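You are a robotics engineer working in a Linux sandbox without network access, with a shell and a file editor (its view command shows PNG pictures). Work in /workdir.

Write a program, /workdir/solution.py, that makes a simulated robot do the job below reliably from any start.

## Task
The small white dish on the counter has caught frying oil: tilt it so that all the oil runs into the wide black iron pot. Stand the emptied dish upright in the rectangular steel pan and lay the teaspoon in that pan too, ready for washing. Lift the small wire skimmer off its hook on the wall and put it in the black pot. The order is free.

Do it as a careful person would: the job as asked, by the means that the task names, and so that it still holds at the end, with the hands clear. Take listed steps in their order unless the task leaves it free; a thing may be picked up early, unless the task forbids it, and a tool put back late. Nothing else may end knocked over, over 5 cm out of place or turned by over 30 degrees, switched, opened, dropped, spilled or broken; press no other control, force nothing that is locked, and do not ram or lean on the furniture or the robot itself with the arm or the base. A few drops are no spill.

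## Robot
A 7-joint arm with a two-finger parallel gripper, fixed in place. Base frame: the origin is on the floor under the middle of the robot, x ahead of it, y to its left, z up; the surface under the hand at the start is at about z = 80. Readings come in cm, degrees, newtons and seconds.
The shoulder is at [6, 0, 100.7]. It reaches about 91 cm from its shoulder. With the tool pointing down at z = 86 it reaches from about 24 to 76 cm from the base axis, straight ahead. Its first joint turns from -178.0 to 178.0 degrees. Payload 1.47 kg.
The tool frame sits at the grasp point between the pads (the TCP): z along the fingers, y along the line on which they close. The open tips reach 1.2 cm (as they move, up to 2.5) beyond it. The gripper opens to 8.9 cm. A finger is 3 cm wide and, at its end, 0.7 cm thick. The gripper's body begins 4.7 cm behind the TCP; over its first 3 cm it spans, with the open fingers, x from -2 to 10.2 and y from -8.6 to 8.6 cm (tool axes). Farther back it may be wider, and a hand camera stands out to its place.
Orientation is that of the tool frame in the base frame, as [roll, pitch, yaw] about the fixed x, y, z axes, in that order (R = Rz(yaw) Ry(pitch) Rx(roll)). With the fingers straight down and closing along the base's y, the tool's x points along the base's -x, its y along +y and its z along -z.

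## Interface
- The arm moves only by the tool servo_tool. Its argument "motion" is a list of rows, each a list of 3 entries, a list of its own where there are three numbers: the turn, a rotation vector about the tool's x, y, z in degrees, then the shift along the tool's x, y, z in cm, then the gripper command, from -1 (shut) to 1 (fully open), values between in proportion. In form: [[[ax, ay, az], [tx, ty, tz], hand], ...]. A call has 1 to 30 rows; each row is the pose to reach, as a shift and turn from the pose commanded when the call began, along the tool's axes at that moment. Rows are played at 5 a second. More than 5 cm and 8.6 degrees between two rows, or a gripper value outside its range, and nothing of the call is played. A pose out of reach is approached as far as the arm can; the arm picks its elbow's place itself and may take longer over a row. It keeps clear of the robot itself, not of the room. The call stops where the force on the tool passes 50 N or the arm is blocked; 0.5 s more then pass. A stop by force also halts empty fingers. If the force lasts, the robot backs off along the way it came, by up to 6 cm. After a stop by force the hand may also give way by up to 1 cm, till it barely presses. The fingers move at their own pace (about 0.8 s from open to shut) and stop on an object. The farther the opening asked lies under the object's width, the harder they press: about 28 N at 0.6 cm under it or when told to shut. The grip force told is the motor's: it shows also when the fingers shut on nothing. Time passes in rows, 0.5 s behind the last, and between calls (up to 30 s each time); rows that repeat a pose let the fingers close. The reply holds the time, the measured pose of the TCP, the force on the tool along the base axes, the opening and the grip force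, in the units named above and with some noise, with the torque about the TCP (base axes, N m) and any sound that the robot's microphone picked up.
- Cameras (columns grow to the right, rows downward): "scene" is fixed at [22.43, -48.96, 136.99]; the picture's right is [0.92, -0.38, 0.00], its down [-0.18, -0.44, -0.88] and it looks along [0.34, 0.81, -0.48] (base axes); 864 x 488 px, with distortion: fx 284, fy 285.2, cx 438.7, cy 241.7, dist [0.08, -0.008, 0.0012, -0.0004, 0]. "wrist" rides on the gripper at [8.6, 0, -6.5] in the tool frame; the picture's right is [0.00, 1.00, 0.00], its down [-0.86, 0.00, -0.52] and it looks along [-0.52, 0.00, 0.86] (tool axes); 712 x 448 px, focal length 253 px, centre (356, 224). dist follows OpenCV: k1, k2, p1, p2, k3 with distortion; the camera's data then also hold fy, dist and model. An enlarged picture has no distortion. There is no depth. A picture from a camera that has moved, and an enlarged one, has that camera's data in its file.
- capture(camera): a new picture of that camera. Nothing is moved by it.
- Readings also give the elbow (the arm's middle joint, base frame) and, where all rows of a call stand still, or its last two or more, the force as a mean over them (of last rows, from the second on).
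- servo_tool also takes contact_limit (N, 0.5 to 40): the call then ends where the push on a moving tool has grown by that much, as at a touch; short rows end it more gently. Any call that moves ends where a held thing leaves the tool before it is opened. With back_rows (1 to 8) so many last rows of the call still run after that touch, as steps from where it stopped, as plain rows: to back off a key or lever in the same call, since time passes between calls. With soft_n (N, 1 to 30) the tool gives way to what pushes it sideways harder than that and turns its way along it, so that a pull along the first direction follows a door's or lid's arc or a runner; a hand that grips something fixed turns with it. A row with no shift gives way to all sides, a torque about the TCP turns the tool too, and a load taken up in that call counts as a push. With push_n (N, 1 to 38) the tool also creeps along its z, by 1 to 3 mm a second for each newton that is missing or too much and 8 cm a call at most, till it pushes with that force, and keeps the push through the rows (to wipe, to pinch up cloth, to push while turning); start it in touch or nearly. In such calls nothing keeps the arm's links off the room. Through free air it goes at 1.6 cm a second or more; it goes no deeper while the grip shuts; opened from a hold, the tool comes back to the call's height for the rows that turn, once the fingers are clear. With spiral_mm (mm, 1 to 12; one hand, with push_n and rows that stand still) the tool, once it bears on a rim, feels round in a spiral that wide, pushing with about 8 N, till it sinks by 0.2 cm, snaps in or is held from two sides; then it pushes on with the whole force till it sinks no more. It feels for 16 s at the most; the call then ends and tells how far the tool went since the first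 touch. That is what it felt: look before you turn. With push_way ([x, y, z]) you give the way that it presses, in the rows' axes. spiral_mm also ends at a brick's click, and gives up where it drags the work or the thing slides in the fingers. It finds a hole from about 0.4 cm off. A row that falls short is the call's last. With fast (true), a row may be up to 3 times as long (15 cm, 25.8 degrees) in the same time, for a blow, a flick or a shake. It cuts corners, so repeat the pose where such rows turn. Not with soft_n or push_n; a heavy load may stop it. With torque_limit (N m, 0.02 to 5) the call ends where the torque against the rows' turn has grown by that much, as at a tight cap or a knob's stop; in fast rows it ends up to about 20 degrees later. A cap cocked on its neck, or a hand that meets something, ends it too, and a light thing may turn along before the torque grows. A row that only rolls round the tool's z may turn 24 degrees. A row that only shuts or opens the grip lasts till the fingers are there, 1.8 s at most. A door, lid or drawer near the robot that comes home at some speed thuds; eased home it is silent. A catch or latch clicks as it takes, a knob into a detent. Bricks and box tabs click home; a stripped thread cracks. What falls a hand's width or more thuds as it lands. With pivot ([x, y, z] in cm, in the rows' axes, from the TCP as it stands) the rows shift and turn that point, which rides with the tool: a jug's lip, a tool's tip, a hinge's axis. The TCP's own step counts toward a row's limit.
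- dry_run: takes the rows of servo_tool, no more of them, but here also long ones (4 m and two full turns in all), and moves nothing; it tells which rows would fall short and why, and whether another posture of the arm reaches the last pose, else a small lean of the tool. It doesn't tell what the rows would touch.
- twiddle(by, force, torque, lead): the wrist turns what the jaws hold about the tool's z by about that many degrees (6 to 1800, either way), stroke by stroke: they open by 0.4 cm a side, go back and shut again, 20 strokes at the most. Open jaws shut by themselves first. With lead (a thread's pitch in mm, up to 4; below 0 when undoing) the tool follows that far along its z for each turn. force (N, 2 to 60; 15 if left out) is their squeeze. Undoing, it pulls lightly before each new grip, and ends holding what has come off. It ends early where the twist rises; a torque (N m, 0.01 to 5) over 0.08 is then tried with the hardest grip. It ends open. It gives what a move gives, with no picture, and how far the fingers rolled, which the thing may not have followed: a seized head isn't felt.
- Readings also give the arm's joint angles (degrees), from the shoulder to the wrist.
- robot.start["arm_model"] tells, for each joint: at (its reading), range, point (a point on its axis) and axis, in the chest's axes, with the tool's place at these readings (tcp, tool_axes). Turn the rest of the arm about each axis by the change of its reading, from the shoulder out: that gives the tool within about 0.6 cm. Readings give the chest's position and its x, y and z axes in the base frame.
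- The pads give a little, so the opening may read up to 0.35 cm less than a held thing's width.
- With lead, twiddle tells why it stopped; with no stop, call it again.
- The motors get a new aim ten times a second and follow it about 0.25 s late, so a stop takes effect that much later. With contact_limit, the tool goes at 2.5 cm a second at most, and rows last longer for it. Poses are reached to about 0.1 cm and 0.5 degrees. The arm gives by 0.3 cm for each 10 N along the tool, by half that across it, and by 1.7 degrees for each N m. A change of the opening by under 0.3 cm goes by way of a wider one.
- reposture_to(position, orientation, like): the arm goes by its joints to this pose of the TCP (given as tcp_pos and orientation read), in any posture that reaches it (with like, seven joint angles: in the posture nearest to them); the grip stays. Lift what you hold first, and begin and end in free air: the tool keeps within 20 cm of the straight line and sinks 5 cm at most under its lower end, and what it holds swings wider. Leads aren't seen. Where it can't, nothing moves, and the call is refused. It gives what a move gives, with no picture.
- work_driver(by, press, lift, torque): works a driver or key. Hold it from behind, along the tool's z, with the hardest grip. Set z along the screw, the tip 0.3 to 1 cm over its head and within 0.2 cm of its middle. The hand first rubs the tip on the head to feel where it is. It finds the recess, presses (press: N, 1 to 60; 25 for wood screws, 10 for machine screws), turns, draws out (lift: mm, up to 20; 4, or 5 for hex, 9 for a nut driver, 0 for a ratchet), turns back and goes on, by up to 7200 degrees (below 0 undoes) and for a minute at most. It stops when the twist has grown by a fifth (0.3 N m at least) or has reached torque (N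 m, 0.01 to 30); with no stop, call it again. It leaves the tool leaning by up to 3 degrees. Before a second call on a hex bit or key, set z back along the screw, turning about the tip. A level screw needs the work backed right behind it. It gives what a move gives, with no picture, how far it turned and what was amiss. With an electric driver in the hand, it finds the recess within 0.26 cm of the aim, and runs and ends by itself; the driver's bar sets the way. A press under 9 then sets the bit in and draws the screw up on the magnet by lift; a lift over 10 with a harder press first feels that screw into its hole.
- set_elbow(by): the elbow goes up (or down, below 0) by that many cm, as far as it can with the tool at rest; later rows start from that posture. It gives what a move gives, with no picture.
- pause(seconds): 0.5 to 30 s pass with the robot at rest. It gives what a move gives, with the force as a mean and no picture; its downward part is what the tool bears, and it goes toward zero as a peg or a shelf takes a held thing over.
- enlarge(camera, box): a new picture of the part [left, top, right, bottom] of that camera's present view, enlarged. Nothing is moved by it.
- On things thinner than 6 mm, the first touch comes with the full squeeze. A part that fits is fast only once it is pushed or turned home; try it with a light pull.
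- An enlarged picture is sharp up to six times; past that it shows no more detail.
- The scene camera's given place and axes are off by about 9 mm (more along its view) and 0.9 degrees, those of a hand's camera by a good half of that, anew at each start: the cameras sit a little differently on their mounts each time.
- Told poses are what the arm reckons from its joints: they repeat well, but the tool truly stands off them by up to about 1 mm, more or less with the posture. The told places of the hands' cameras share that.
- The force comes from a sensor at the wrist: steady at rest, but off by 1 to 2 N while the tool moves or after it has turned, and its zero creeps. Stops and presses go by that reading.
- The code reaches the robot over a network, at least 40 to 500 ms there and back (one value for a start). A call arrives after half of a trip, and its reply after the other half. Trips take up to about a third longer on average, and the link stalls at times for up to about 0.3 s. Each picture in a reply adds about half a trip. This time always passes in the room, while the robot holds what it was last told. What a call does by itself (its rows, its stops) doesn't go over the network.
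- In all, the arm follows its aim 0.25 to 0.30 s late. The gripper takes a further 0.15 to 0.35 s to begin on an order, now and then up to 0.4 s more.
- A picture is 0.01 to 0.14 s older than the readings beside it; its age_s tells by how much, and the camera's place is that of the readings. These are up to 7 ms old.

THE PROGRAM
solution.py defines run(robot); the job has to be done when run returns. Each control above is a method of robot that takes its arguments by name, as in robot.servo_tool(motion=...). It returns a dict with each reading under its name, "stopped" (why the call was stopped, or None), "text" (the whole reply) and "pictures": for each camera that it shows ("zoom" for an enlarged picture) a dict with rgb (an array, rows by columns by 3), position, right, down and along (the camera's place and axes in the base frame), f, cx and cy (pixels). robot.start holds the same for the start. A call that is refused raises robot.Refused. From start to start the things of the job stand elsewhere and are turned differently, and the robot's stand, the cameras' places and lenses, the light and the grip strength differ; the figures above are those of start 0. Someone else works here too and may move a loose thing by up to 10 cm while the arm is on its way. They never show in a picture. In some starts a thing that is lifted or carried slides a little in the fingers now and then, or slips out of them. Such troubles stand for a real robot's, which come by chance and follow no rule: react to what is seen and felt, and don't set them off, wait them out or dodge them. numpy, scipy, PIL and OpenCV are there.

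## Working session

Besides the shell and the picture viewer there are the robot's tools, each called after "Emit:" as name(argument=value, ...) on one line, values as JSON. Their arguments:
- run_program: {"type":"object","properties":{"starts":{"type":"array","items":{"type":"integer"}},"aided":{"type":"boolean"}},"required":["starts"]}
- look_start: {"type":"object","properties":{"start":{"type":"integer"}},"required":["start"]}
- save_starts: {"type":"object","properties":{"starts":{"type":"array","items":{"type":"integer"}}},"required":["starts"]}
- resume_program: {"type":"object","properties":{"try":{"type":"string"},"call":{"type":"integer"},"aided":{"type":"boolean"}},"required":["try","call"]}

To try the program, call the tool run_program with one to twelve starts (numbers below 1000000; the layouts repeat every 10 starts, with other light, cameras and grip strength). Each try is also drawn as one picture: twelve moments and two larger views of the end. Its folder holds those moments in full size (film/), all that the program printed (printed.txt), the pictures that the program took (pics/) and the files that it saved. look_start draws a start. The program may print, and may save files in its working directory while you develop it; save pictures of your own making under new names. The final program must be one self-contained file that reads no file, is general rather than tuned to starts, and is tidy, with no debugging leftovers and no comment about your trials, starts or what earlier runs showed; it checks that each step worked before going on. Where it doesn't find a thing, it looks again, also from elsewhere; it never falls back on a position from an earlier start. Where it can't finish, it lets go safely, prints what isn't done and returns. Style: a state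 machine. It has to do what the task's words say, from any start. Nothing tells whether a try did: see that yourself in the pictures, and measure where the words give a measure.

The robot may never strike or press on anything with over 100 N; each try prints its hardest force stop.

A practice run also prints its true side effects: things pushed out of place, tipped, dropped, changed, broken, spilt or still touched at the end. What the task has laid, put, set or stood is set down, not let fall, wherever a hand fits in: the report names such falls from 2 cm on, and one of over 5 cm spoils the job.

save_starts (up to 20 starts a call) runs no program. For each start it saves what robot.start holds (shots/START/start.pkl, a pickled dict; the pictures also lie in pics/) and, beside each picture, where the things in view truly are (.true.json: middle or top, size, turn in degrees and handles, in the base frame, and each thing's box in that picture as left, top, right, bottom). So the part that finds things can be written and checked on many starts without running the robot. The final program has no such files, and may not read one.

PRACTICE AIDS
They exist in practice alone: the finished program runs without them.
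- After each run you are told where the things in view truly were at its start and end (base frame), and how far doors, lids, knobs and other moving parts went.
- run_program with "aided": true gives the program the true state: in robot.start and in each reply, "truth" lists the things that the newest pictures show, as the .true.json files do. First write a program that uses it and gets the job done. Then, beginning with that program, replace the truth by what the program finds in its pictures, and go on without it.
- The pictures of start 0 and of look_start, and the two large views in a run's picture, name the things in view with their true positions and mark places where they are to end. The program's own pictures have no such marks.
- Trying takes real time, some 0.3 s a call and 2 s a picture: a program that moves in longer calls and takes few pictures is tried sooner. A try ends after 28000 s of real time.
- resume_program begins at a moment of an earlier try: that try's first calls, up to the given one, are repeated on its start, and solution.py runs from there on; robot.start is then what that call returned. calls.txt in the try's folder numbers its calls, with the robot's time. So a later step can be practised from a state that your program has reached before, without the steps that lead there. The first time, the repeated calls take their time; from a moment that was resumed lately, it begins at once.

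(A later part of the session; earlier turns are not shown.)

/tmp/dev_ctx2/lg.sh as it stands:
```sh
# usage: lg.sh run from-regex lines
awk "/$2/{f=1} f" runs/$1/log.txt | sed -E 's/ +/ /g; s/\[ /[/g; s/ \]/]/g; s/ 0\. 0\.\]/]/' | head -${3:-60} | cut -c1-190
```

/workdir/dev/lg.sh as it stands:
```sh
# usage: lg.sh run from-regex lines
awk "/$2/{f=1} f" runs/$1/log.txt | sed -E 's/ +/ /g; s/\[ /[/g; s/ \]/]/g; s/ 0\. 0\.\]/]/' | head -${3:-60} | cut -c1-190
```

View /tmp/m.png

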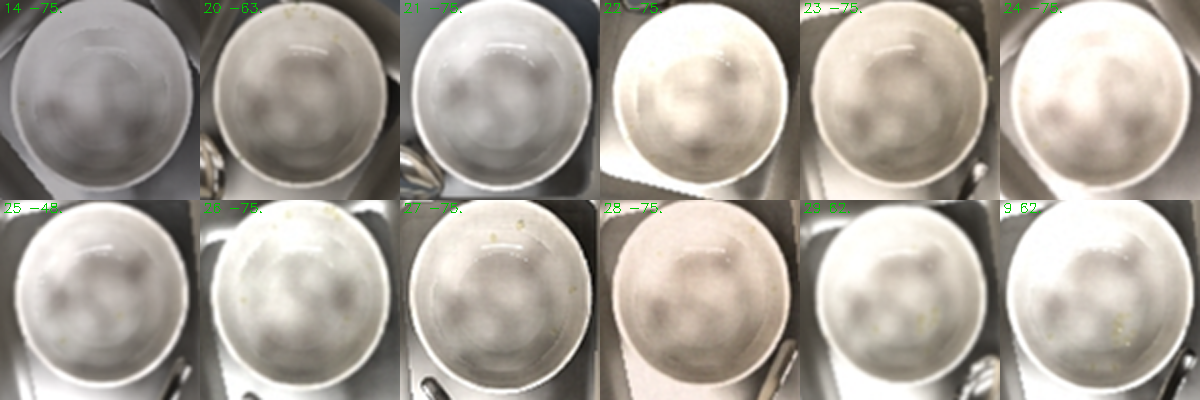

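Emit:
run_program(starts=[30,31,32,33,34,35,36,37,38,39], aided=true)

```text
start 30: the program ran to its end; ended at 727 s after 430 calls; force stops 0; side effects: teaspoon on the floor; teaspoon was dropped, not set down; used dish was dropped, not set down; picture: runs/010_start30/film.png
truly, at the start (base frame, cm): dip dish middle [47.0, 20.0, 81.5], turned -90.0 degrees; iron pot middle [60.5, 2.5, 84.8], turned 0.0 degrees; steel pan middle [41.8, 39.0, 82.0], turned -25.0 degrees; teaspoon middle [31.8, 12.1, 80.7], turned -10.0 degrees; small skimmer middle [84.1, 25.0, 130.6], turned -90.0 degrees; dial middle [32.0, -6.0, 84.8], turned to 0.0 degrees (shut 0.0, open 355.0); kitchen timer middle [32.0, -6.0, 81.7], turned -90.0 degrees
truly, at the end (base frame, cm): dip dish middle [32.2, 47.7, 85.5], turned -47.0 degrees; iron pot middle [60.5, 2.5, 84.8], turned 0.0 degrees; steel pan middle [41.8, 39.0, 82.0], turned -25.0 degrees; small skimmer middle [61.8, 2.7, 85.2], turned -90.0 degrees; dial middle [32.0, -6.0, 84.8], turned to 0.0 degrees (shut 0.0, open 355.0); kitchen timer middle [32.0, -6.0, 81.7], turned -90.0 degrees
truly, parts that move: dial turns from 0 (shut) to 355 (open) degrees: 0 at the start, 0 to 0 on the way, 0 at the end; left fryer power button slides from 0 (shut) to 4 (open) mm: -0 at the start, -0 to -0 on the way, -0 at the end
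PLACE_DISH: the dish has slipped out of the fingers
FIND: the dish is nowhere to be seen
FIND: the dish is nowhere to be seen
FIND: the dish is nowhere to be seen
FIND: the dish is nowhere to be seen
FIND: the dish is nowhere to be seen
PICK_SPOON: the spoon is not where it was
PLACE_SPOON: the spoon has slipped out of the fingers
FIND: the spoon is nowhere to be seen
FIND: the spoon is nowhere to be seen
FIND: the spoon is nowhere to be seen
FIND: the spoon is nowhere to be seen
PLACE_SKIMMER: the skimmer has slipped out of the fingers
Not done: the dish was not seen in the pan; the spoon was not seen in the pan

start 31: the program ran to its end; ended at 566 s after 316 calls; force stops 0; side effects: skimmer was pushed out of place; teaspoon was dropped, not set down; used dish was dropped, not set down; picture: runs/010_start31/film.png
truly, at the start (base frame, cm): dip dish middle [35.3, -0.8, 81.5], turned 5.0 degrees; iron pot middle [62.2, -4.7, 84.8], turned 156.0 degrees; steel pan middle [51.8, 31.2, 82.0], turned 90.0 degrees; teaspoon middle [26.0, 21.9, 80.7], turned -70.0 degrees; small skimmer middle [84.1, 15.0, 130.6], turned -90.0 degrees; dial middle [32.0, -16.0, 84.8], turned to 0.0 degrees (shut 0.0, open 355.0)
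truly, at the end (base frame, cm): dip dish middle [50.9, 27.8, 81.9], turned -47.0 degrees; iron pot middle [62.4, -4.6, 84.8], turned 156.0 degrees; steel pan middle [51.8, 31.2, 82.0], turned 90.0 degrees; teaspoon middle [54.5, 33.0, 82.2], turned 123.0 degrees; small skimmer middle [71.1, 27.7, 98.1], turned -167.0 degrees; skimmer middle [56.1, -8.7, 87.7], turned 49.0 degrees; dial middle [32.0, -16.0, 84.8], turned to 0.0 degrees (shut 0.0, open 355.0); kitchen timer middle [32.0, -16.0, 81.7], turned -90.0 degrees
truly, parts that move: dial turns from 0 (shut) to 355 (open) degrees: 0 at the start, 0 to 0 on the way, 0 at the end; left fryer power button slides from 0 (shut) to 4 (open) mm: -0 at the start, -0 to -0 on the way, -0 at the end; left fryer thermostat turns from 0 (shut) to 270 (open) degrees: 0 at the start, 0 to 0 on the way, 0 at the end; middle fryer power button slides from 0 (shut) to 4 (open) mm: -0 at the start, -0 to -0 on the way, -0 at the end
PLACE_DISH: the dish has slipped out of the fingers
PICK_SPOON: the spoon is not where it was
PLACE_SPOON: the spoon has slipped out of the fingers
FIND: the spoon is nowhere to be seen
UNHOOK_SKIMMER: the skimmer has slipped out of the fingers
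PICK_SKIMMER: there is no clear way to take the skimmer
PICK_SKIMMER: there is no clear way to take the skimmer
PLACE_SKIMMER: the skimmer has slipped out of the fingers
PLACE_SKIMMER: the skimmer met something before it was down
PLACE_SKIMMER: the skimmer has slipped out of the fingers
Not done: the skimmer was not seen in the pot

start 32: the program ran to its end; ended at 710 s after 352 calls; force stops 0; side effects: skimmer tipped; skimmer was pushed out of place; teaspoon was dropped, not set down; picture: runs/010_start32/film.png
truly, at the start (base frame, cm): dip dish middle [27.2, 7.3, 81.5], turned -126.0 degrees; iron pot middle [60.5, -2.5, 84.8], turned 0.0 degrees; steel pan middle [48.9, 37.6, 82.0], turned -13.0 degrees; teaspoon middle [28.2, 21.7, 80.7], turned 107.0 degrees; small skimmer middle [84.1, 20.0, 130.6], turned -90.0 degrees; dial middle [32.0, -11.0, 84.8], turned to 0.0 degrees (shut 0.0, open 355.0); kitchen timer middle [32.0, -11.0, 81.7], turned -90.0 degrees
truly, at the end (base frame, cm): dip dish middle [48.5, 41.1, 81.9], turned 50.0 degrees; iron pot middle [60.4, 0.2, 84.8], turned 3.0 degrees; steel pan middle [53.5, 39.9, 82.0], turned -12.0 degrees; teaspoon middle [60.1, 33.4, 83.3], turned 135.0 degrees; small skimmer middle [58.6, -1.5, 85.7], turned -66.0 degrees; skimmer middle [51.7, 0.4, 87.7], turned -155.0 degrees; dial middle [32.0, -11.0, 84.8], turned to 0.0 degrees (shut 0.0, open 355.0); kitchen timer middle [32.0, -11.0, 81.7], turned -90.0 degrees
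truly, parts that move: dial turns from 0 (shut) to 355 (open) degrees: 0 at the start, 0 to 0 on the way, 0 at the end
PLACE_DISH: the dish has slipped out of the fingers
PLACE_SPOON: there is no clear way to set the spoon down
RECOVER: the spoon has slipped out of the fingers
FIND: the spoon is nowhere to be seen
FIND: the spoon is nowhere to be seen
FIND: the spoon is nowhere to be seen
FIND: the spoon is nowhere to be seen
PLACE_SKIMMER: the skimmer has slipped out of the fingers
PICK_SKIMMER: the fingers shut to 0.0 cm, which is no good hold on the skimmer
PLACE_SKIMMER: there is no clear way to set the skimmer down
PLACE_SKIMMER: there is no clear way to set the skimmer down
PLACE_SKIMMER: there is no clear way to set the skimmer down
PLACE_SKIMMER: there is no clear way to set the skimmer down
PUT_ASIDE: the skimmer has slipped out of the fingers
Not done: the spoon was not seen in the pan; the skimmer was not seen in the pot

start 33: the program ran to its end; ended at 736 s after 400 calls; force stops 0; side effects: skimmer tipped; skimmer was pushed out of place; used dish was dropped, not set down; teaspoon was dropped, not set down; picture: runs/010_start33/film.png
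truly, at the start (base frame, cm): dip dish middle [47.0, 5.0, 81.5], turned -90.0 degrees; iron pot middle [60.5, -12.5, 84.8], turned 0.0 degrees; steel pan middle [37.6, 24.6, 82.0], turned -1.0 degrees; teaspoon middle [28.4, -3.9, 80.7], turned 20.0 degrees; small skimmer middle [84.1, 10.0, 130.6], turned -90.0 degrees; dial middle [32.0, -21.0, 84.8], turned to 0.0 degrees (shut 0.0, open 355.0)
truly, at the end (base frame, cm): dip dish middle [41.2, 22.6, 81.9], turned -5.0 degrees; iron pot middle [60.5, -12.5, 84.8], turned 0.0 degrees; steel pan middle [37.6, 24.6, 82.0], turned -1.0 degrees; teaspoon middle [29.6, 19.6, 83.3], turned 31.0 degrees; small skimmer middle [45.9, -4.2, 80.7], turned -25.0 degrees; dial middle [32.0, -21.0, 84.8], turned to 0.0 degrees (shut 0.0, open 355.0); skimmer middle [65.8, -10.5, 88.6], turned -157.0 degrees
truly, parts that move: dial turns from 0 (shut) to 355 (open) degrees: 0 at the start, 0 to 0 on the way, 0 at the end; left fryer power button slides from 0 (shut) to 4 (open) mm: -0 at the start, -0 to -0 on the way, -0 at the end; left fryer thermostat turns from 0 (shut) to 270 (open) degrees: 0 at the start, 0 to 0 on the way, 0 at the end
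PLACE_DISH: the dish has slipped out of the fingers
PLACE_SPOON: the spoon has slipped out of the fingers
FIND: the spoon is nowhere to be seen
FIND: the spoon is nowhere to be seen
FIND: the spoon is nowhere to be seen
FIND: the spoon is nowhere to be seen
FIND: the spoon is nowhere to be seen
PLACE_SKIMMER: the skimmer has slipped out of the fingers
PICK_SKIMMER: there is no clear way to take the skimmer
PICK_SKIMMER: there is no clear way to take the skimmer
FIND: the skimmer is nowhere to be seen
FIND: the skimmer is nowhere to be seen
PLACE_SKIMMER: the skimmer has slipped out of the fingers
Not done: the spoon was not seen in the pan; the skimmer was not seen in the pot

start 34: the program ran to its end; ended at 609 s after 327 calls; force stops 0; side effects: skimmer was pushed out of place; used dish was dropped, not set down; hung skimmer was dropped, not set down; picture: runs/010_start34/film.png
truly, at the start (base frame, cm): dip dish middle [47.0, 10.0, 81.5], turned -90.0 degrees; iron pot middle [60.5, -7.5, 84.8], turned 0.0 degrees; steel pan middle [34.8, 30.2, 82.0], turned 39.0 degrees; teaspoon middle [30.2, 2.9, 80.7], turned -170.0 degrees; small skimmer middle [84.1, 15.0, 130.6], turned -90.0 degrees; dial middle [32.0, -16.0, 84.8], turned to 0.0 degrees (shut 0.0, open 355.0)
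truly, at the end (base frame, cm): dip dish middle [36.5, 30.4, 81.9], turned -145.0 degrees; iron pot middle [60.5, -7.5, 84.8], turned 0.0 degrees; steel pan middle [34.8, 30.2, 82.0], turned 39.0 degrees; teaspoon middle [37.4, 15.3, 80.7], turned -135.0 degrees; small skimmer middle [67.6, 26.2, 98.1], turned -141.0 degrees; dial middle [32.0, -16.0, 84.8], turned to 0.0 degrees (shut 0.0, open 355.0); kitchen timer middle [32.0, -16.0, 81.7], turned -90.0 degrees
truly, parts that move: dial turns from 0 (shut) to 355 (open) degrees: 0 at the start, 0 to 0 on the way, 0 at the end
PLACE_DISH: the dish has slipped out of the fingers
PICK_SPOON: the spoon has slipped out of the fingers
PICK_SPOON: the spoon is not where it was
PICK_SPOON: the spoon has slipped out of the fingers
PLACE_SPOON: there is no clear way to set the spoon down
PLACE_SPOON: there is no clear way to set the spoon down
PLACE_SPOON: there is no clear way to set the spoon down
UNHOOK_SKIMMER: the skimmer has slipped out of the fingers
PICK_SKIMMER: there is no clear way to take the skimmer
PICK_SKIMMER: there is no clear way to take the skimmer
FIND: the skimmer is nowhere to be seen
PLACE_SKIMMER: the skimmer has slipped out of the fingers
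FIND: the skimmer is nowhere to be seen
Not done: the spoon was not seen in the pan; the skimmer was not seen in the pot

start 35: the program ran to its end; ended at 366 s after 195 calls; force stops 0; side effects: none; picture: runs/010_start35/film.png
truly, at the start (base frame, cm): dip dish middle [58.7, 8.4, 81.5], turned 104.0 degrees; iron pot middle [65.5, -12.5, 84.8], turned 0.0 degrees; steel pan middle [49.5, 29.7, 82.0], turned -3.0 degrees; teaspoon middle [33.6, -7.7, 80.7], turned 79.0 degrees
truly, at the end (base frame, cm): dip dish middle [54.8, 29.0, 81.9], turned -42.0 degrees; iron pot middle [65.5, -12.5, 84.8], turned 0.0 degrees; steel pan middle [49.5, 29.7, 82.0], turned -3.0 degrees; teaspoon middle [45.9, 29.7, 81.1], turned -149.0 degrees; small skimmer middle [67.6, -13.0, 85.6], turned -105.0 degrees; dial middle [37.0, -21.0, 84.8], turned to 0.0 degrees (shut 0.0, open 355.0)
truly, parts that move: dial turns from 0 (shut) to 355 (open) degrees: 0 at the start, 0 to 0 on the way, 0 at the end; left fryer thermostat turns from 0 (shut) to 270 (open) degrees: 0 at the start, 0 to 0 on the way, 0 at the end; left fryer power button slides from 0 (shut) to 4 (open) mm: -0 at the start, -0 to -0 on the way, -0 at the end
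PLACE_DISH: the dish has slipped out of the fingers
PLACE_SPOON: the spoon has slipped out of the fingers
PICK_SPOON: the spoon is not where it was
PLACE_SKIMMER: the skimmer has slipped out of the fingers
The job is done.

start 36: the program ran to its end; ended at 470 s after 209 calls; force stops 0; side effects: skimmer was pushed out of place; hung skimmer was dropped, not set down; picture: runs/010_start36/film.png
truly, at the start (base frame, cm): dip dish middle [40.8, -12.8, 81.5], turned 8.0 degrees; iron pot middle [41.0, -44.5, 84.8], turned -45.0 degrees; steel pan middle [51.9, 3.5, 82.0], turned 145.0 degrees; teaspoon middle [29.5, -19.7, 80.7], turned 176.0 degrees; small skimmer middle [73.6, -45.4, 130.6], turned -135.0 degrees
truly, at the end (base frame, cm): dip dish middle [57.0, -0.2, 81.9], turned 13.0 degrees; iron pot middle [41.0, -44.5, 84.8], turned -45.0 degrees; steel pan middle [51.9, 3.5, 82.0], turned 145.0 degrees; teaspoon middle [51.1, 5.1, 81.1], turned 177.0 degrees; small skimmer middle [41.8, -49.6, 85.4], turned 47.0 degrees; skimmer middle [35.1, -48.3, 87.5], turned -145.0 degrees; dial middle [14.8, -30.4, 84.8], turned to 0.0 degrees (shut 0.0, open 355.0); kitchen timer middle [14.8, -30.4, 81.7], turned -135.0 degrees; left fryer cover middle [9.7, -61.7, 82.7], turned -135.0 degrees
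truly, parts that move: dial turns from 0 (shut) to 355 (open) degrees: 0 at the start, 0 to 0 on the way, 0 at the end
POUR: a move was cut short (out of reach)
PLACE_DISH: the dish has slipped out of the fingers
PLACE_SPOON: the spoon has slipped out of the fingers
PLACE_SKIMMER: the skimmer has slipped out of the fingers
PLACE_SKIMMER: there is no clear way to set the skimmer down
PLACE_SKIMMER: there is no clear way to set the skimmer down
PLACE_SKIMMER: there is no clear way to set the skimmer down
PLACE_SKIMMER: there is no clear way to set the skimmer down
PLACE_SKIMMER: there is no clear way to set the skimmer down
PUT_ASIDE: there is no clear way to set the skimmer down
PUT_ASIDE: there is no clear way to set the skimmer down
PUT_ASIDE: there is no clear way to set the skimmer down
PUT_ASIDE: there is no clear way to set the skimmer down
PUT_ASIDE: there is no clear way to set the skimmer down
PUT_ASIDE: there is no clear way to set the skimmer down
PUT_ASIDE: there is no clear way to set the skimmer down
PUT_ASIDE: there is no clear way to set the skimmer down
PUT_ASIDE: there is no clear way to set the skimmer down
PUT_ASIDE: there is no clear way to set the skimmer down
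PUT_ASIDE: there is no clear way to set the skimmer down
PUT_ASIDE: there is no clear way to set the skimmer down
PUT_ASIDE: there is no clear way to set the skimmer down
PUT_ASIDE: there is no clear way to set the skimmer down
PUT_ASIDE: there is no clear way to set the skimmer down
PUT_ASIDE: there is no clear way to set the skimmer down
PUT_ASIDE: there is no clear way to set the skimmer down
PUT_ASIDE: there is no clear way to set the skimmer down
PUT_ASIDE: there is no clear way to set the skimmer down
PUT_ASIDE: there is no clear way to set the skimmer down
PUT_ASIDE: there is no clear way to set the skimmer down
Not done: the skimmer was not seen in the pot

start 37: the program ran to its end; ended at 354 s after 165 calls; force stops 0; side effects: none; picture: runs/010_start37/film.png
truly, at the start (base frame, cm): dip dish middle [52.0, 5.0, 81.5], turned -90.0 degrees; iron pot middle [65.5, -12.5, 84.8], turned 0.0 degrees; steel pan middle [46.7, 23.9, 82.0], turned 0.0 degrees; teaspoon middle [34.2, -1.8, 80.7], turned 179.0 degrees; small skimmer middle [89.1, 10.0, 130.6], turned -90.0 degrees; dial middle [37.0, -21.0, 84.8], turned to 0.0 degrees (shut 0.0, open 355.0)
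truly, at the end (base frame, cm): dip dish middle [52.1, 23.9, 81.9], turned -122.0 degrees; iron pot middle [65.5, -12.5, 84.8], turned 0.0 degrees; steel pan middle [46.7, 23.9, 82.0], turned 0.0 degrees; teaspoon middle [44.6, 25.0, 81.1], turned -144.0 degrees; small skimmer middle [67.8, -12.9, 85.5], turned -105.0 degrees; dial middle [37.0, -21.0, 84.8], turned to 0.0 degrees (shut 0.0, open 355.0)
truly, parts that move: dial turns from 0 (shut) to 355 (open) degrees: 0 at the start, 0 to 0 on the way, 0 at the end; left fryer power button slides from 0 (shut) to 4 (open) mm: -0 at the start, -0 to -0 on the way, -0 at the end; left fryer thermostat turns from 0 (shut) to 270 (open) degrees: 0 at the start, 0 to 0 on the way, 0 at the end
PLACE_DISH: the dish has slipped out of the fingers
PLACE_SPOON: the spoon has slipped out of the fingers
PLACE_SKIMMER: the skimmer has slipped out of the fingers
The job is done.

start 38: the program ran to its end; ended at 493 s after 207 calls; force stops 0; side effects: skimmer was pushed out of place; teaspoon was dropped, not set down; picture: runs/010_start38/film.png
truly, at the start (base frame, cm): dip dish middle [47.0, 15.0, 81.5], turned -90.0 degrees; iron pot middle [60.5, -2.5, 84.8], turned 0.0 degrees; steel pan middle [35.0, 32.1, 82.0], turned -171.0 degrees; teaspoon middle [31.6, 9.8, 80.7], turned -147.0 degrees; small skimmer middle [84.1, 20.0, 130.6], turned -90.0 degrees; dial middle [32.0, -11.0, 84.8], turned to 0.0 degrees (shut 0.0, open 355.0)
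truly, at the end (base frame, cm): dip dish middle [40.1, 33.0, 81.9], turned 41.0 degrees; iron pot middle [60.5, -2.5, 84.8], turned 0.0 degrees; steel pan middle [35.1, 32.0, 82.0], turned -171.0 degrees; teaspoon middle [32.9, 31.2, 82.7], turned -144.0 degrees; small skimmer middle [62.6, -3.3, 85.5], turned -97.0 degrees; skimmer middle [59.4, -8.9, 87.6], turned -87.0 degrees; dial middle [32.0, -11.0, 84.8], turned to 0.0 degrees (shut 0.0, open 355.0); kitchen timer middle [32.0, -11.0, 81.7], turned -90.0 degrees; left fryer cover middle [50.5, -36.8, 82.7], turned -90.0 degrees
truly, parts that move: dial turns from 0 (shut) to 355 (open) degrees: 0 at the start, 0 to 0 on the way, 0 at the end; left fryer power button slides from 0 (shut) to 4 (open) mm: -0 at the start, -0 to -0 on the way, -0 at the end
PLACE_DISH: the dish has slipped out of the fingers
PLACE_SPOON: the spoon has slipped out of the fingers
PLACE_SKIMMER: the skimmer has slipped out of the fingers
PLACE_SKIMMER: there is no clear way to set the skimmer down
PLACE_SKIMMER: there is no clear way to set the skimmer down
PLACE_SKIMMER: there is no clear way to set the skimmer down
PLACE_SKIMMER: there is no clear way to set the skimmer down
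PLACE_SKIMMER: there is no clear way to set the skimmer down
PUT_ASIDE: there is no clear way to set the skimmer down
PUT_ASIDE: there is no clear way to set the skimmer down
PUT_ASIDE: there is no clear way to set the skimmer down
PUT_ASIDE: there is no clear way to set the skimmer down
PUT_ASIDE: there is no clear way to set the skimmer down
PUT_ASIDE: there is no clear way to set the skimmer down
PUT_ASIDE: there is no clear way to set the skimmer down
PUT_ASIDE: there is no clear way to set the skimmer down
PUT_ASIDE: there is no clear way to set the skimmer down
PUT_ASIDE: there is no clear way to set the skimmer down
PUT_ASIDE: there is no clear way to set the skimmer down
PUT_ASIDE: there is no clear way to set the skimmer down
PUT_ASIDE: there is no clear way to set the skimmer down
PUT_ASIDE: there is no clear way to set the skimmer down
PUT_ASIDE: there is no clear way to set the skimmer down
PUT_ASIDE: there is no clear way to set the skimmer down
PUT_ASIDE: there is no clear way to set the skimmer down
PUT_ASIDE: there is no clear way to set the skimmer down
PUT_ASIDE: there is no clear way to set the skimmer down
PUT_ASIDE: there is no clear way to set the skimmer down
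PUT_ASIDE: there is no clear way to set the skimmer down
PUT_ASIDE: there is no clear way to set the skimmer down
Not done: the skimmer was not seen in the pot

start 39: the program ran to its end; ended at 665 s after 344 calls; force stops 0; side effects: teaspoon was dropped, not set down; picture: runs/010_start39/film.png
truly, at the start (base frame, cm): dip dish middle [55.9, 25.4, 81.5], turned -2.0 degrees; iron pot middle [60.5, -7.5, 84.8], turned 0.0 degrees; steel pan middle [35.7, 26.7, 82.0], turned 5.0 degrees; teaspoon middle [36.5, 8.2, 80.7], turned 60.0 degrees; small skimmer middle [84.1, 15.0, 130.6], turned -90.0 degrees; dial middle [32.0, -16.0, 84.8], turned to 0.0 degrees (shut 0.0, open 355.0)
truly, at the end (base frame, cm): dip dish middle [42.1, 27.2, 81.9], turned 148.0 degrees; iron pot middle [60.5, -7.5, 84.8], turned 0.0 degrees; steel pan middle [35.7, 26.7, 82.0], turned 5.0 degrees; teaspoon middle [31.5, 21.4, 83.3], turned 54.0 degrees; small skimmer middle [65.1, 20.9, 98.1], turned -109.0 degrees; skimmer middle [52.0, 65.0, 80.9], turned -90.0 degrees; tongs middle [38.5, 65.5, 81.5], turned -90.0 degrees; empty lard tub middle [77.5, 35.0, 102.3], turned -90.0 degrees; lard tub lid middle [77.5, 35.0, 106.9], turned -90.0 degrees; flour box middle [50.7, 101.0, 106.4], turned 0.0 degrees
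truly, parts that move: dial turns from 0 (shut) to 355 (open) degrees: 0 at the start, 0 to 0 on the way, 0 at the end; left fryer power button slides from 0 (shut) to 4 (open) mm: -0 at the start, -0 to -0 on the way, -0 at the end; left fryer thermostat turns from 0 (shut) to 270 (open) degrees: 0 at the start, 0 to 0 on the way, 0 at the end
PLACE_DISH: the dish has slipped out of the fingers
PLACE_SPOON: the spoon has slipped out of the fingers
FIND: a move was cut short (out of reach)
FIND: the spoon is nowhere to be seen
FIND: the spoon is nowhere to be seen
FIND: the spoon is nowhere to be seen
FIND: the spoon is nowhere to be seen
UNHOOK_SKIMMER: the skimmer has slipped out of the fingers
PICK_SKIMMER: there is no clear way to take the skimmer
PICK_SKIMMER: there is no clear way to take the skimmer
PICK_SKIMMER: the fingers shut to 0.0 cm, which is no good hold on the skimmer
FIND: a move was cut short (stopped in row 7: the arm was blocked (hand on something outside); the commanded pose is now the measured one)
FIND: row 1 steps farther than a row can; nothing moved
INSPECT: row 1 steps farther than a row can; nothing moved
FINISH: row 1 steps farther than a row can; nothing moved
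FINISH: row 1 steps farther than a row can; nothing moved
FINISH: row 1 steps farther than a row can; nothing moved
FINISH: row 1 steps farther than a row can; nothing moved
FINISH: row 1 steps farther than a row can; nothing moved
FINISH: row 1 steps farther than a row can; nothing moved
FINISH: row 1 steps farther than a row can; nothing moved
FINISH: row 1 steps farther than a row can; nothing moved
FINISH: row 1 steps farther than a row can; nothing moved
FINISH: row 1 steps farther than a row can; nothing moved
FINISH: row 1 steps farther than a row can; nothing moved
FINISH: row 1 steps farther than a row can; nothing moved
FINISH: row 1 steps farther than a row can; nothing moved
FINISH: row 1 steps farther than a row can; nothing moved
FINISH: row 1 steps farther than a row can; nothing moved
FINISH: row 1 steps farther than a row can; nothing moved
Not done: the spoon was not seen in the pan; the skimmer was not seen in the pot
```

```bash
cd /workdir; f(){ grep -B$3 -A$4 -m$5 "$2" runs/010_start$1/log.txt | grep -vE "review|CHOOSE" | sed -E 's/ +/ /g; s/\[ /[/g; s/ \]/]/g' | cut -c1-170; echo; }; f 36 "cut short" 8 6 1; f 39 "cut short" 9 3 2; grep -h ELBOW runs/010_*/log.txt | sort -k4 -n | head -5 | cut -c1-140; grep -c ELBOW runs/010_*/log.txt | tr '\n' ' '; grep -h DRY runs/0{09,10}_*/log.txt | cut -c1-150 | head -5
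```

```text
 # 27 in hand dish [-0.62 0.06 -1.07] tilt 1 at [40.4 -10.4 85.5] w 8.44 t 59.6
== POUR # 27 t 59.6 cpu 11 [-67. -36. 68. 157. 8. 32. 72.]
 plan get a view 43 [39. -31.4 95.7 -81.9 30. 0.] z 95.7 cpu 0.1
 pic # 30 view_from_above [39. -31.4 95.7 -81.9 30. 0.]
 look_near pot 0.36 ok [40.9 -44.4 80. -44.8 0. 0.] err [-0.11 0.05]
 plan pour 123 [41.8 -43.7 99.2 -141.9 -75. 0.] z 100.7 cpu 0.2
 pic # 33 check_unmoved [45.8 -40.6 96.7 -141.9 30. 0.]
 check pot 0.47 share 0.53 [40.8 -44.5 80. -44.8 0. 0.] err [-0.2 -0.03]
POUR: a move was cut short (out of reach)
== RECOVER # 34 t 76.2 cpu 13 [-176. -54. 90. 88. 64. 97. 59.]
== POUR # 35 t 79.0 cpu 14 [-165. -71. 80. 80. 44. 93. 69.]
 plan get a view 43 [39. -31.6 95.7 -82. 30. 0.] z 95.7 cpu 0.2
 pic # 38 view_from_above [39. -31.6 95.7 -82. 30. 0.]
 look_near pot 0.36 ok [40.9 -44.5 80. -44.8 0. 0.] err [-0.1 0.03]
 plan pour 123 [38.6 -44.8 99.2 8.1 -60. 0.] z 100.7 cpu 9.3

 pic # 129 view_from_above [19.3 -11.1 100.5 64. 15. 0.]
 look_near spoon 0.15 NO [22.7 -3.4 80. 99.5 0. 0.] err [-8.84 -24.79]
 plan get a view 184 [15.1 -19.9 98.4 64. 40. 0.] z 98.4 cpu 0.1
 pic # 132 view_from_above [15.1 -19.9 98.4 64. 40. 0.]
 look_near spoon 0.11 NO [22.4 -3.1 80. 99.9 0. 0.] err [-9.13 -24.51]
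 plan get a view 184 [29.2 -20.8 98.4 109. 40. 0.] z 98.4 cpu 1.0
 pic # 135 view_from_above [29.2 -20.8 98.4 109. 40. 0.]
 look_near spoon 0.01 NO [23.2 -3.1 80. 95.8 0. 0.] err [-8.35 -24.52]
 plan get a view 184 [22.2 9.7 102.6 -86. 25. 0.] z 102.6 cpu 2.0
FIND: a move was cut short (out of reach)
== RECOVER # 137 t 294.0 cpu 49 [1. -68. 33. 151. 4. 91. 87.]
== FIND # 137 t 294.0 cpu 49 [1. -68. 33. 151. 4. 91. 87.]
--
 plan take the skimmer 8 [51.9 58.8 84.7 91.6 40. 0.] z 99.0 cpu 0.5
 pic # 316 check_unmoved [51.9 58.8 89.7 91.6 40. 0.]
 pic # 318 check_unmoved [51.9 58.8 86.7 91.6 40. 0.]
 pic # 320 check_unmoved [51.9 58.8 85.3 91.6 40. 0.]
PICK_SKIMMER: the fingers shut to 0.0 cm, which is no good hold on the skimmer
== RECOVER # 323 t 650.7 cpu 123 [23. 52. 33. 83. 11. 24. -61.]
== FIND # 325 t 655.1 cpu 123 [23. 48. 34. 81. 11. 30. -59.]
 # 326 servo_tool stopped in row 7: the arm was blocked (h [51.19, 57.52, 96.65] 8.88 [1.3, -2.2, 6.1] []
FIND: a move was cut short (stopped in row 7: the arm was blocked (hand on something outside); the commanded pose is now the measured one)
== RECOVER # 326 t 657.3 cpu 123 [21. 42. 34. 76. 14. 44. -51.]
== FIND # 326 t 657.3 cpu 123 [21. 42. 34. 76. 14. 44. -51.]

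runs/010_start30/log.txt:0 runs/010_start31/log.txt:0 runs/010_start32/log.txt:0 runs/010_start33/log.txt:0 runs/010_start34/log.txt:0 runs/010_start35/log.txt:0 runs/010_start36/log.txt:0 runs/010_start37/log.txt:0 runs/010_start38/log.txt:0 runs/010_start39/log.txt:0   # 256 DRY would fall short: row 2 (row 2: the arm would meet the robot's body; short by 1.6 cm and 5.0 degrees; no clear posture reaches the last po
  # 257 DRY would fall short: row 2 (row 2: the arm would meet the robot's body; short by 4.6 cm and 11.0 degrees; no clear posture reaches the last p
  # 264 DRY would fall short: row 4 (row 4: the arm would meet the robot's body; short by 5.7 cm and 19.0 degrees; no clear posture reaches the last p
```

```bash
cd /workdir; for s in 31 36 38 39; do echo $s; bash dev/lg.sh 010_start$s "INJECT drop skimmer" 200 | grep -E "skimmer" | head -13 | cut -c1-140; done
```

```text
31
 INJECT drop skimmer [75.57 14.12 132.21 10.92 80. 0.]
 # 169 servo_tool MOVED skimmer [76.2 14.1 130.9] [76.7 14.6 124.2] -105.0 5 tcp [75.57, 14.1, 132.15] 309.7
 # 170 pause MOVED skimmer [76.7 14.6 124.2] [71.1 27.7 98.1] -167.0 92 tcp [75.56, 14.1, 132.17] 311.3
UNHOOK_SKIMMER: the skimmer has slipped out of the fingers
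 look_near skimmer 0.36 ok [70.9 27.8 98.2 103. -1.9 0.] err [-0.18 0.1]
 look_near skimmer 0.43 ok [70.8 27.8 98.5 103.4 -2.1 0.] err [-0.28 0.06]
PICK_SKIMMER: there is no clear way to take the skimmer
 look_near skimmer 0.46 ok [70.8 27.8 98.5 103.4 -1.8 0.] err [-0.3 0.05]
PICK_SKIMMER: there is no clear way to take the skimmer
 <genexpr> skimmer 0.14 NO [85.6 32.3 119.6 0. 90. 0.] err [14.45 4.64]
 <genexpr> skimmer 0.17 NO [75.6 20.4 118.1 0. 90. 0.] err [4.52 -7.35]
 <genexpr> skimmer 0.12 NO [85.4 24.8 121.5 0. 90. 0.] err [14.26 -2.89]
 look_near skimmer 0.39 ok [51.3 59.4 83.8 92.4 7.9 0.] err [-19.84 31.69]
36
 INJECT drop skimmer [50.92 -35.58 119.91 -34.69 37.11 0.]
 # 135 servo_tool MOVED skimmer [50.6 -35.4 118.4] [42. -49.6 85.6] 55.0 63 tcp [50.94, -35.62, 119.9] 298.1
PLACE_SKIMMER: the skimmer has slipped out of the fingers
 look_near skimmer 0.01 NO [51. -35.2 80.4 -3.8 0.7 0.] err [8.92 14.29]
 look_near skimmer 0.00 NO [50.8 -35.2 81.1 -3.6 -0.1 0.] err [8.72 14.34]
 look_near skimmer 0.05 NO [50.4 -35.1 78.8 -2.4 8.2 0.] err [8.26 14.36]
 look_near skimmer 0.00 NO [50.5 -35.8 81.1 3.9 -1.2 0.] err [8.43 13.71]
 <genexpr> skimmer 0.14 NO [87.3 -34.3 119.2 -44.8 90. 0.] err [45.21 15.25]
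 <genexpr> skimmer 0.17 NO [88.7 -34.8 118.2 -44.8 90. 0.] err [46.57 14.74]
 <genexpr> skimmer 0.12 NO [80.6 -39.4 120.1 -44.8 90. 0.] err [38.48 10.08]
 look_near skimmer 0.39 ok [82.1 8.9 81.8 44.6 -4.8 0.] err [40.01 58.41]
 plan take the skimmer 8 [82.2 9. 83. 44.6 40. 0.] z 99.0 cpu 0.4
 grip skimmer 0.93 [-0.89 0.07 -0.91 -0. -44.84 0.]
38
 INJECT drop skimmer [61.88 -2.69 93.33 0. 12. 14.42]
 # 127 servo_tool MOVED skimmer [60.9 -2.5 92.1] [63.5 -1.8 85.6] -87.0 68 tcp [61.87, -2.67, 93.32] 298.8
PLACE_SKIMMER: the skimmer has slipped out of the fingers
 look_near skimmer 0.22 NO [62.2 -2.4 80.1 -0.9 1.9 0.] err [-1.34 -0.57]
 look_near skimmer 0.27 ok [65. -2.2 81.5 1.8 2. 0.] err [1.53 -0.42]
 look_near skimmer 0.24 ok [64. 0. 81.2 0.8 8.7 0.] err [0.49 1.81]
 look_near skimmer 0.41 ok [63.2 -1.3 86.2 357.1 14.9 0.] err [-0.28 0.46]
 <genexpr> skimmer 0.16 NO [82.6 31.9 113.2 -0.1 90. 0.] err [19.09 33.65]
 <genexpr> skimmer 0.18 NO [85.6 37. 119.5 -0.1 90. 0.] err [22.09 38.81]
 <genexpr> skimmer 0.09 NO [85.1 -3.3 124.1 -0.1 90. 0.] err [21.55 -1.52]
 look_near skimmer 0.16 NO [50.9 61.5 85.7 92.6 8.7 0.] err [-12.59 63.3]
 look_near skimmer 0.27 ok [51.9 63.2 82.3 95.1 -3.7 0.] err [-11.63 65.05]
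 look_near skimmer 0.41 ok [51.2 64.5 82.1 90.3 -2.2 0.] err [-12.29 66.27]
39
 INJECT drop skimmer [73.97 13.53 131.61 10.76 75. 0.]
 # 260 servo_tool MOVED skimmer [74.5 13.8 130.3] [77.7 15.7 109.8] -113.0 14 tcp [73.94, 13.59, 131.72] 532.0
 # 261 pause MOVED skimmer [77.7 15.7 109.8] [65.1 20.9 98.1] -109.0 92 tcp [73.95, 13.59, 131.68] 533.8
UNHOOK_SKIMMER: the skimmer has slipped out of the fingers
 look_near skimmer 0.44 ok [64.9 20.6 98.7 159.9 -5.8 0.] err [-0.18 -0.25]
 look_near skimmer 0.43 ok [64.9 20.7 98.5 160.2 -4.3 0.] err [-0.17 -0.17]
PICK_SKIMMER: there is no clear way to take the skimmer
 look_near skimmer 0.59 ok [64.9 20.8 98.6 160.6 -5. 0.] err [-0.2 -0.12]
PICK_SKIMMER: there is no clear way to take the skimmer
 <genexpr> skimmer 0.15 NO [86.4 32.7 119.2 -0.1 90. 0.] err [21.28 11.77]
 <genexpr> skimmer 0.16 NO [85.4 31.7 119.8 -0.1 90. 0.] err [20.32 10.76]
 <genexpr> skimmer 0.12 NO [77.5 15.7 116.7 -0.1 90. 0.] err [12.43 -5.16]
 look_near skimmer 0.39 ok [51.4 59.2 83.7 92.5 7.6 0.] err [-13.72 38.35]
```

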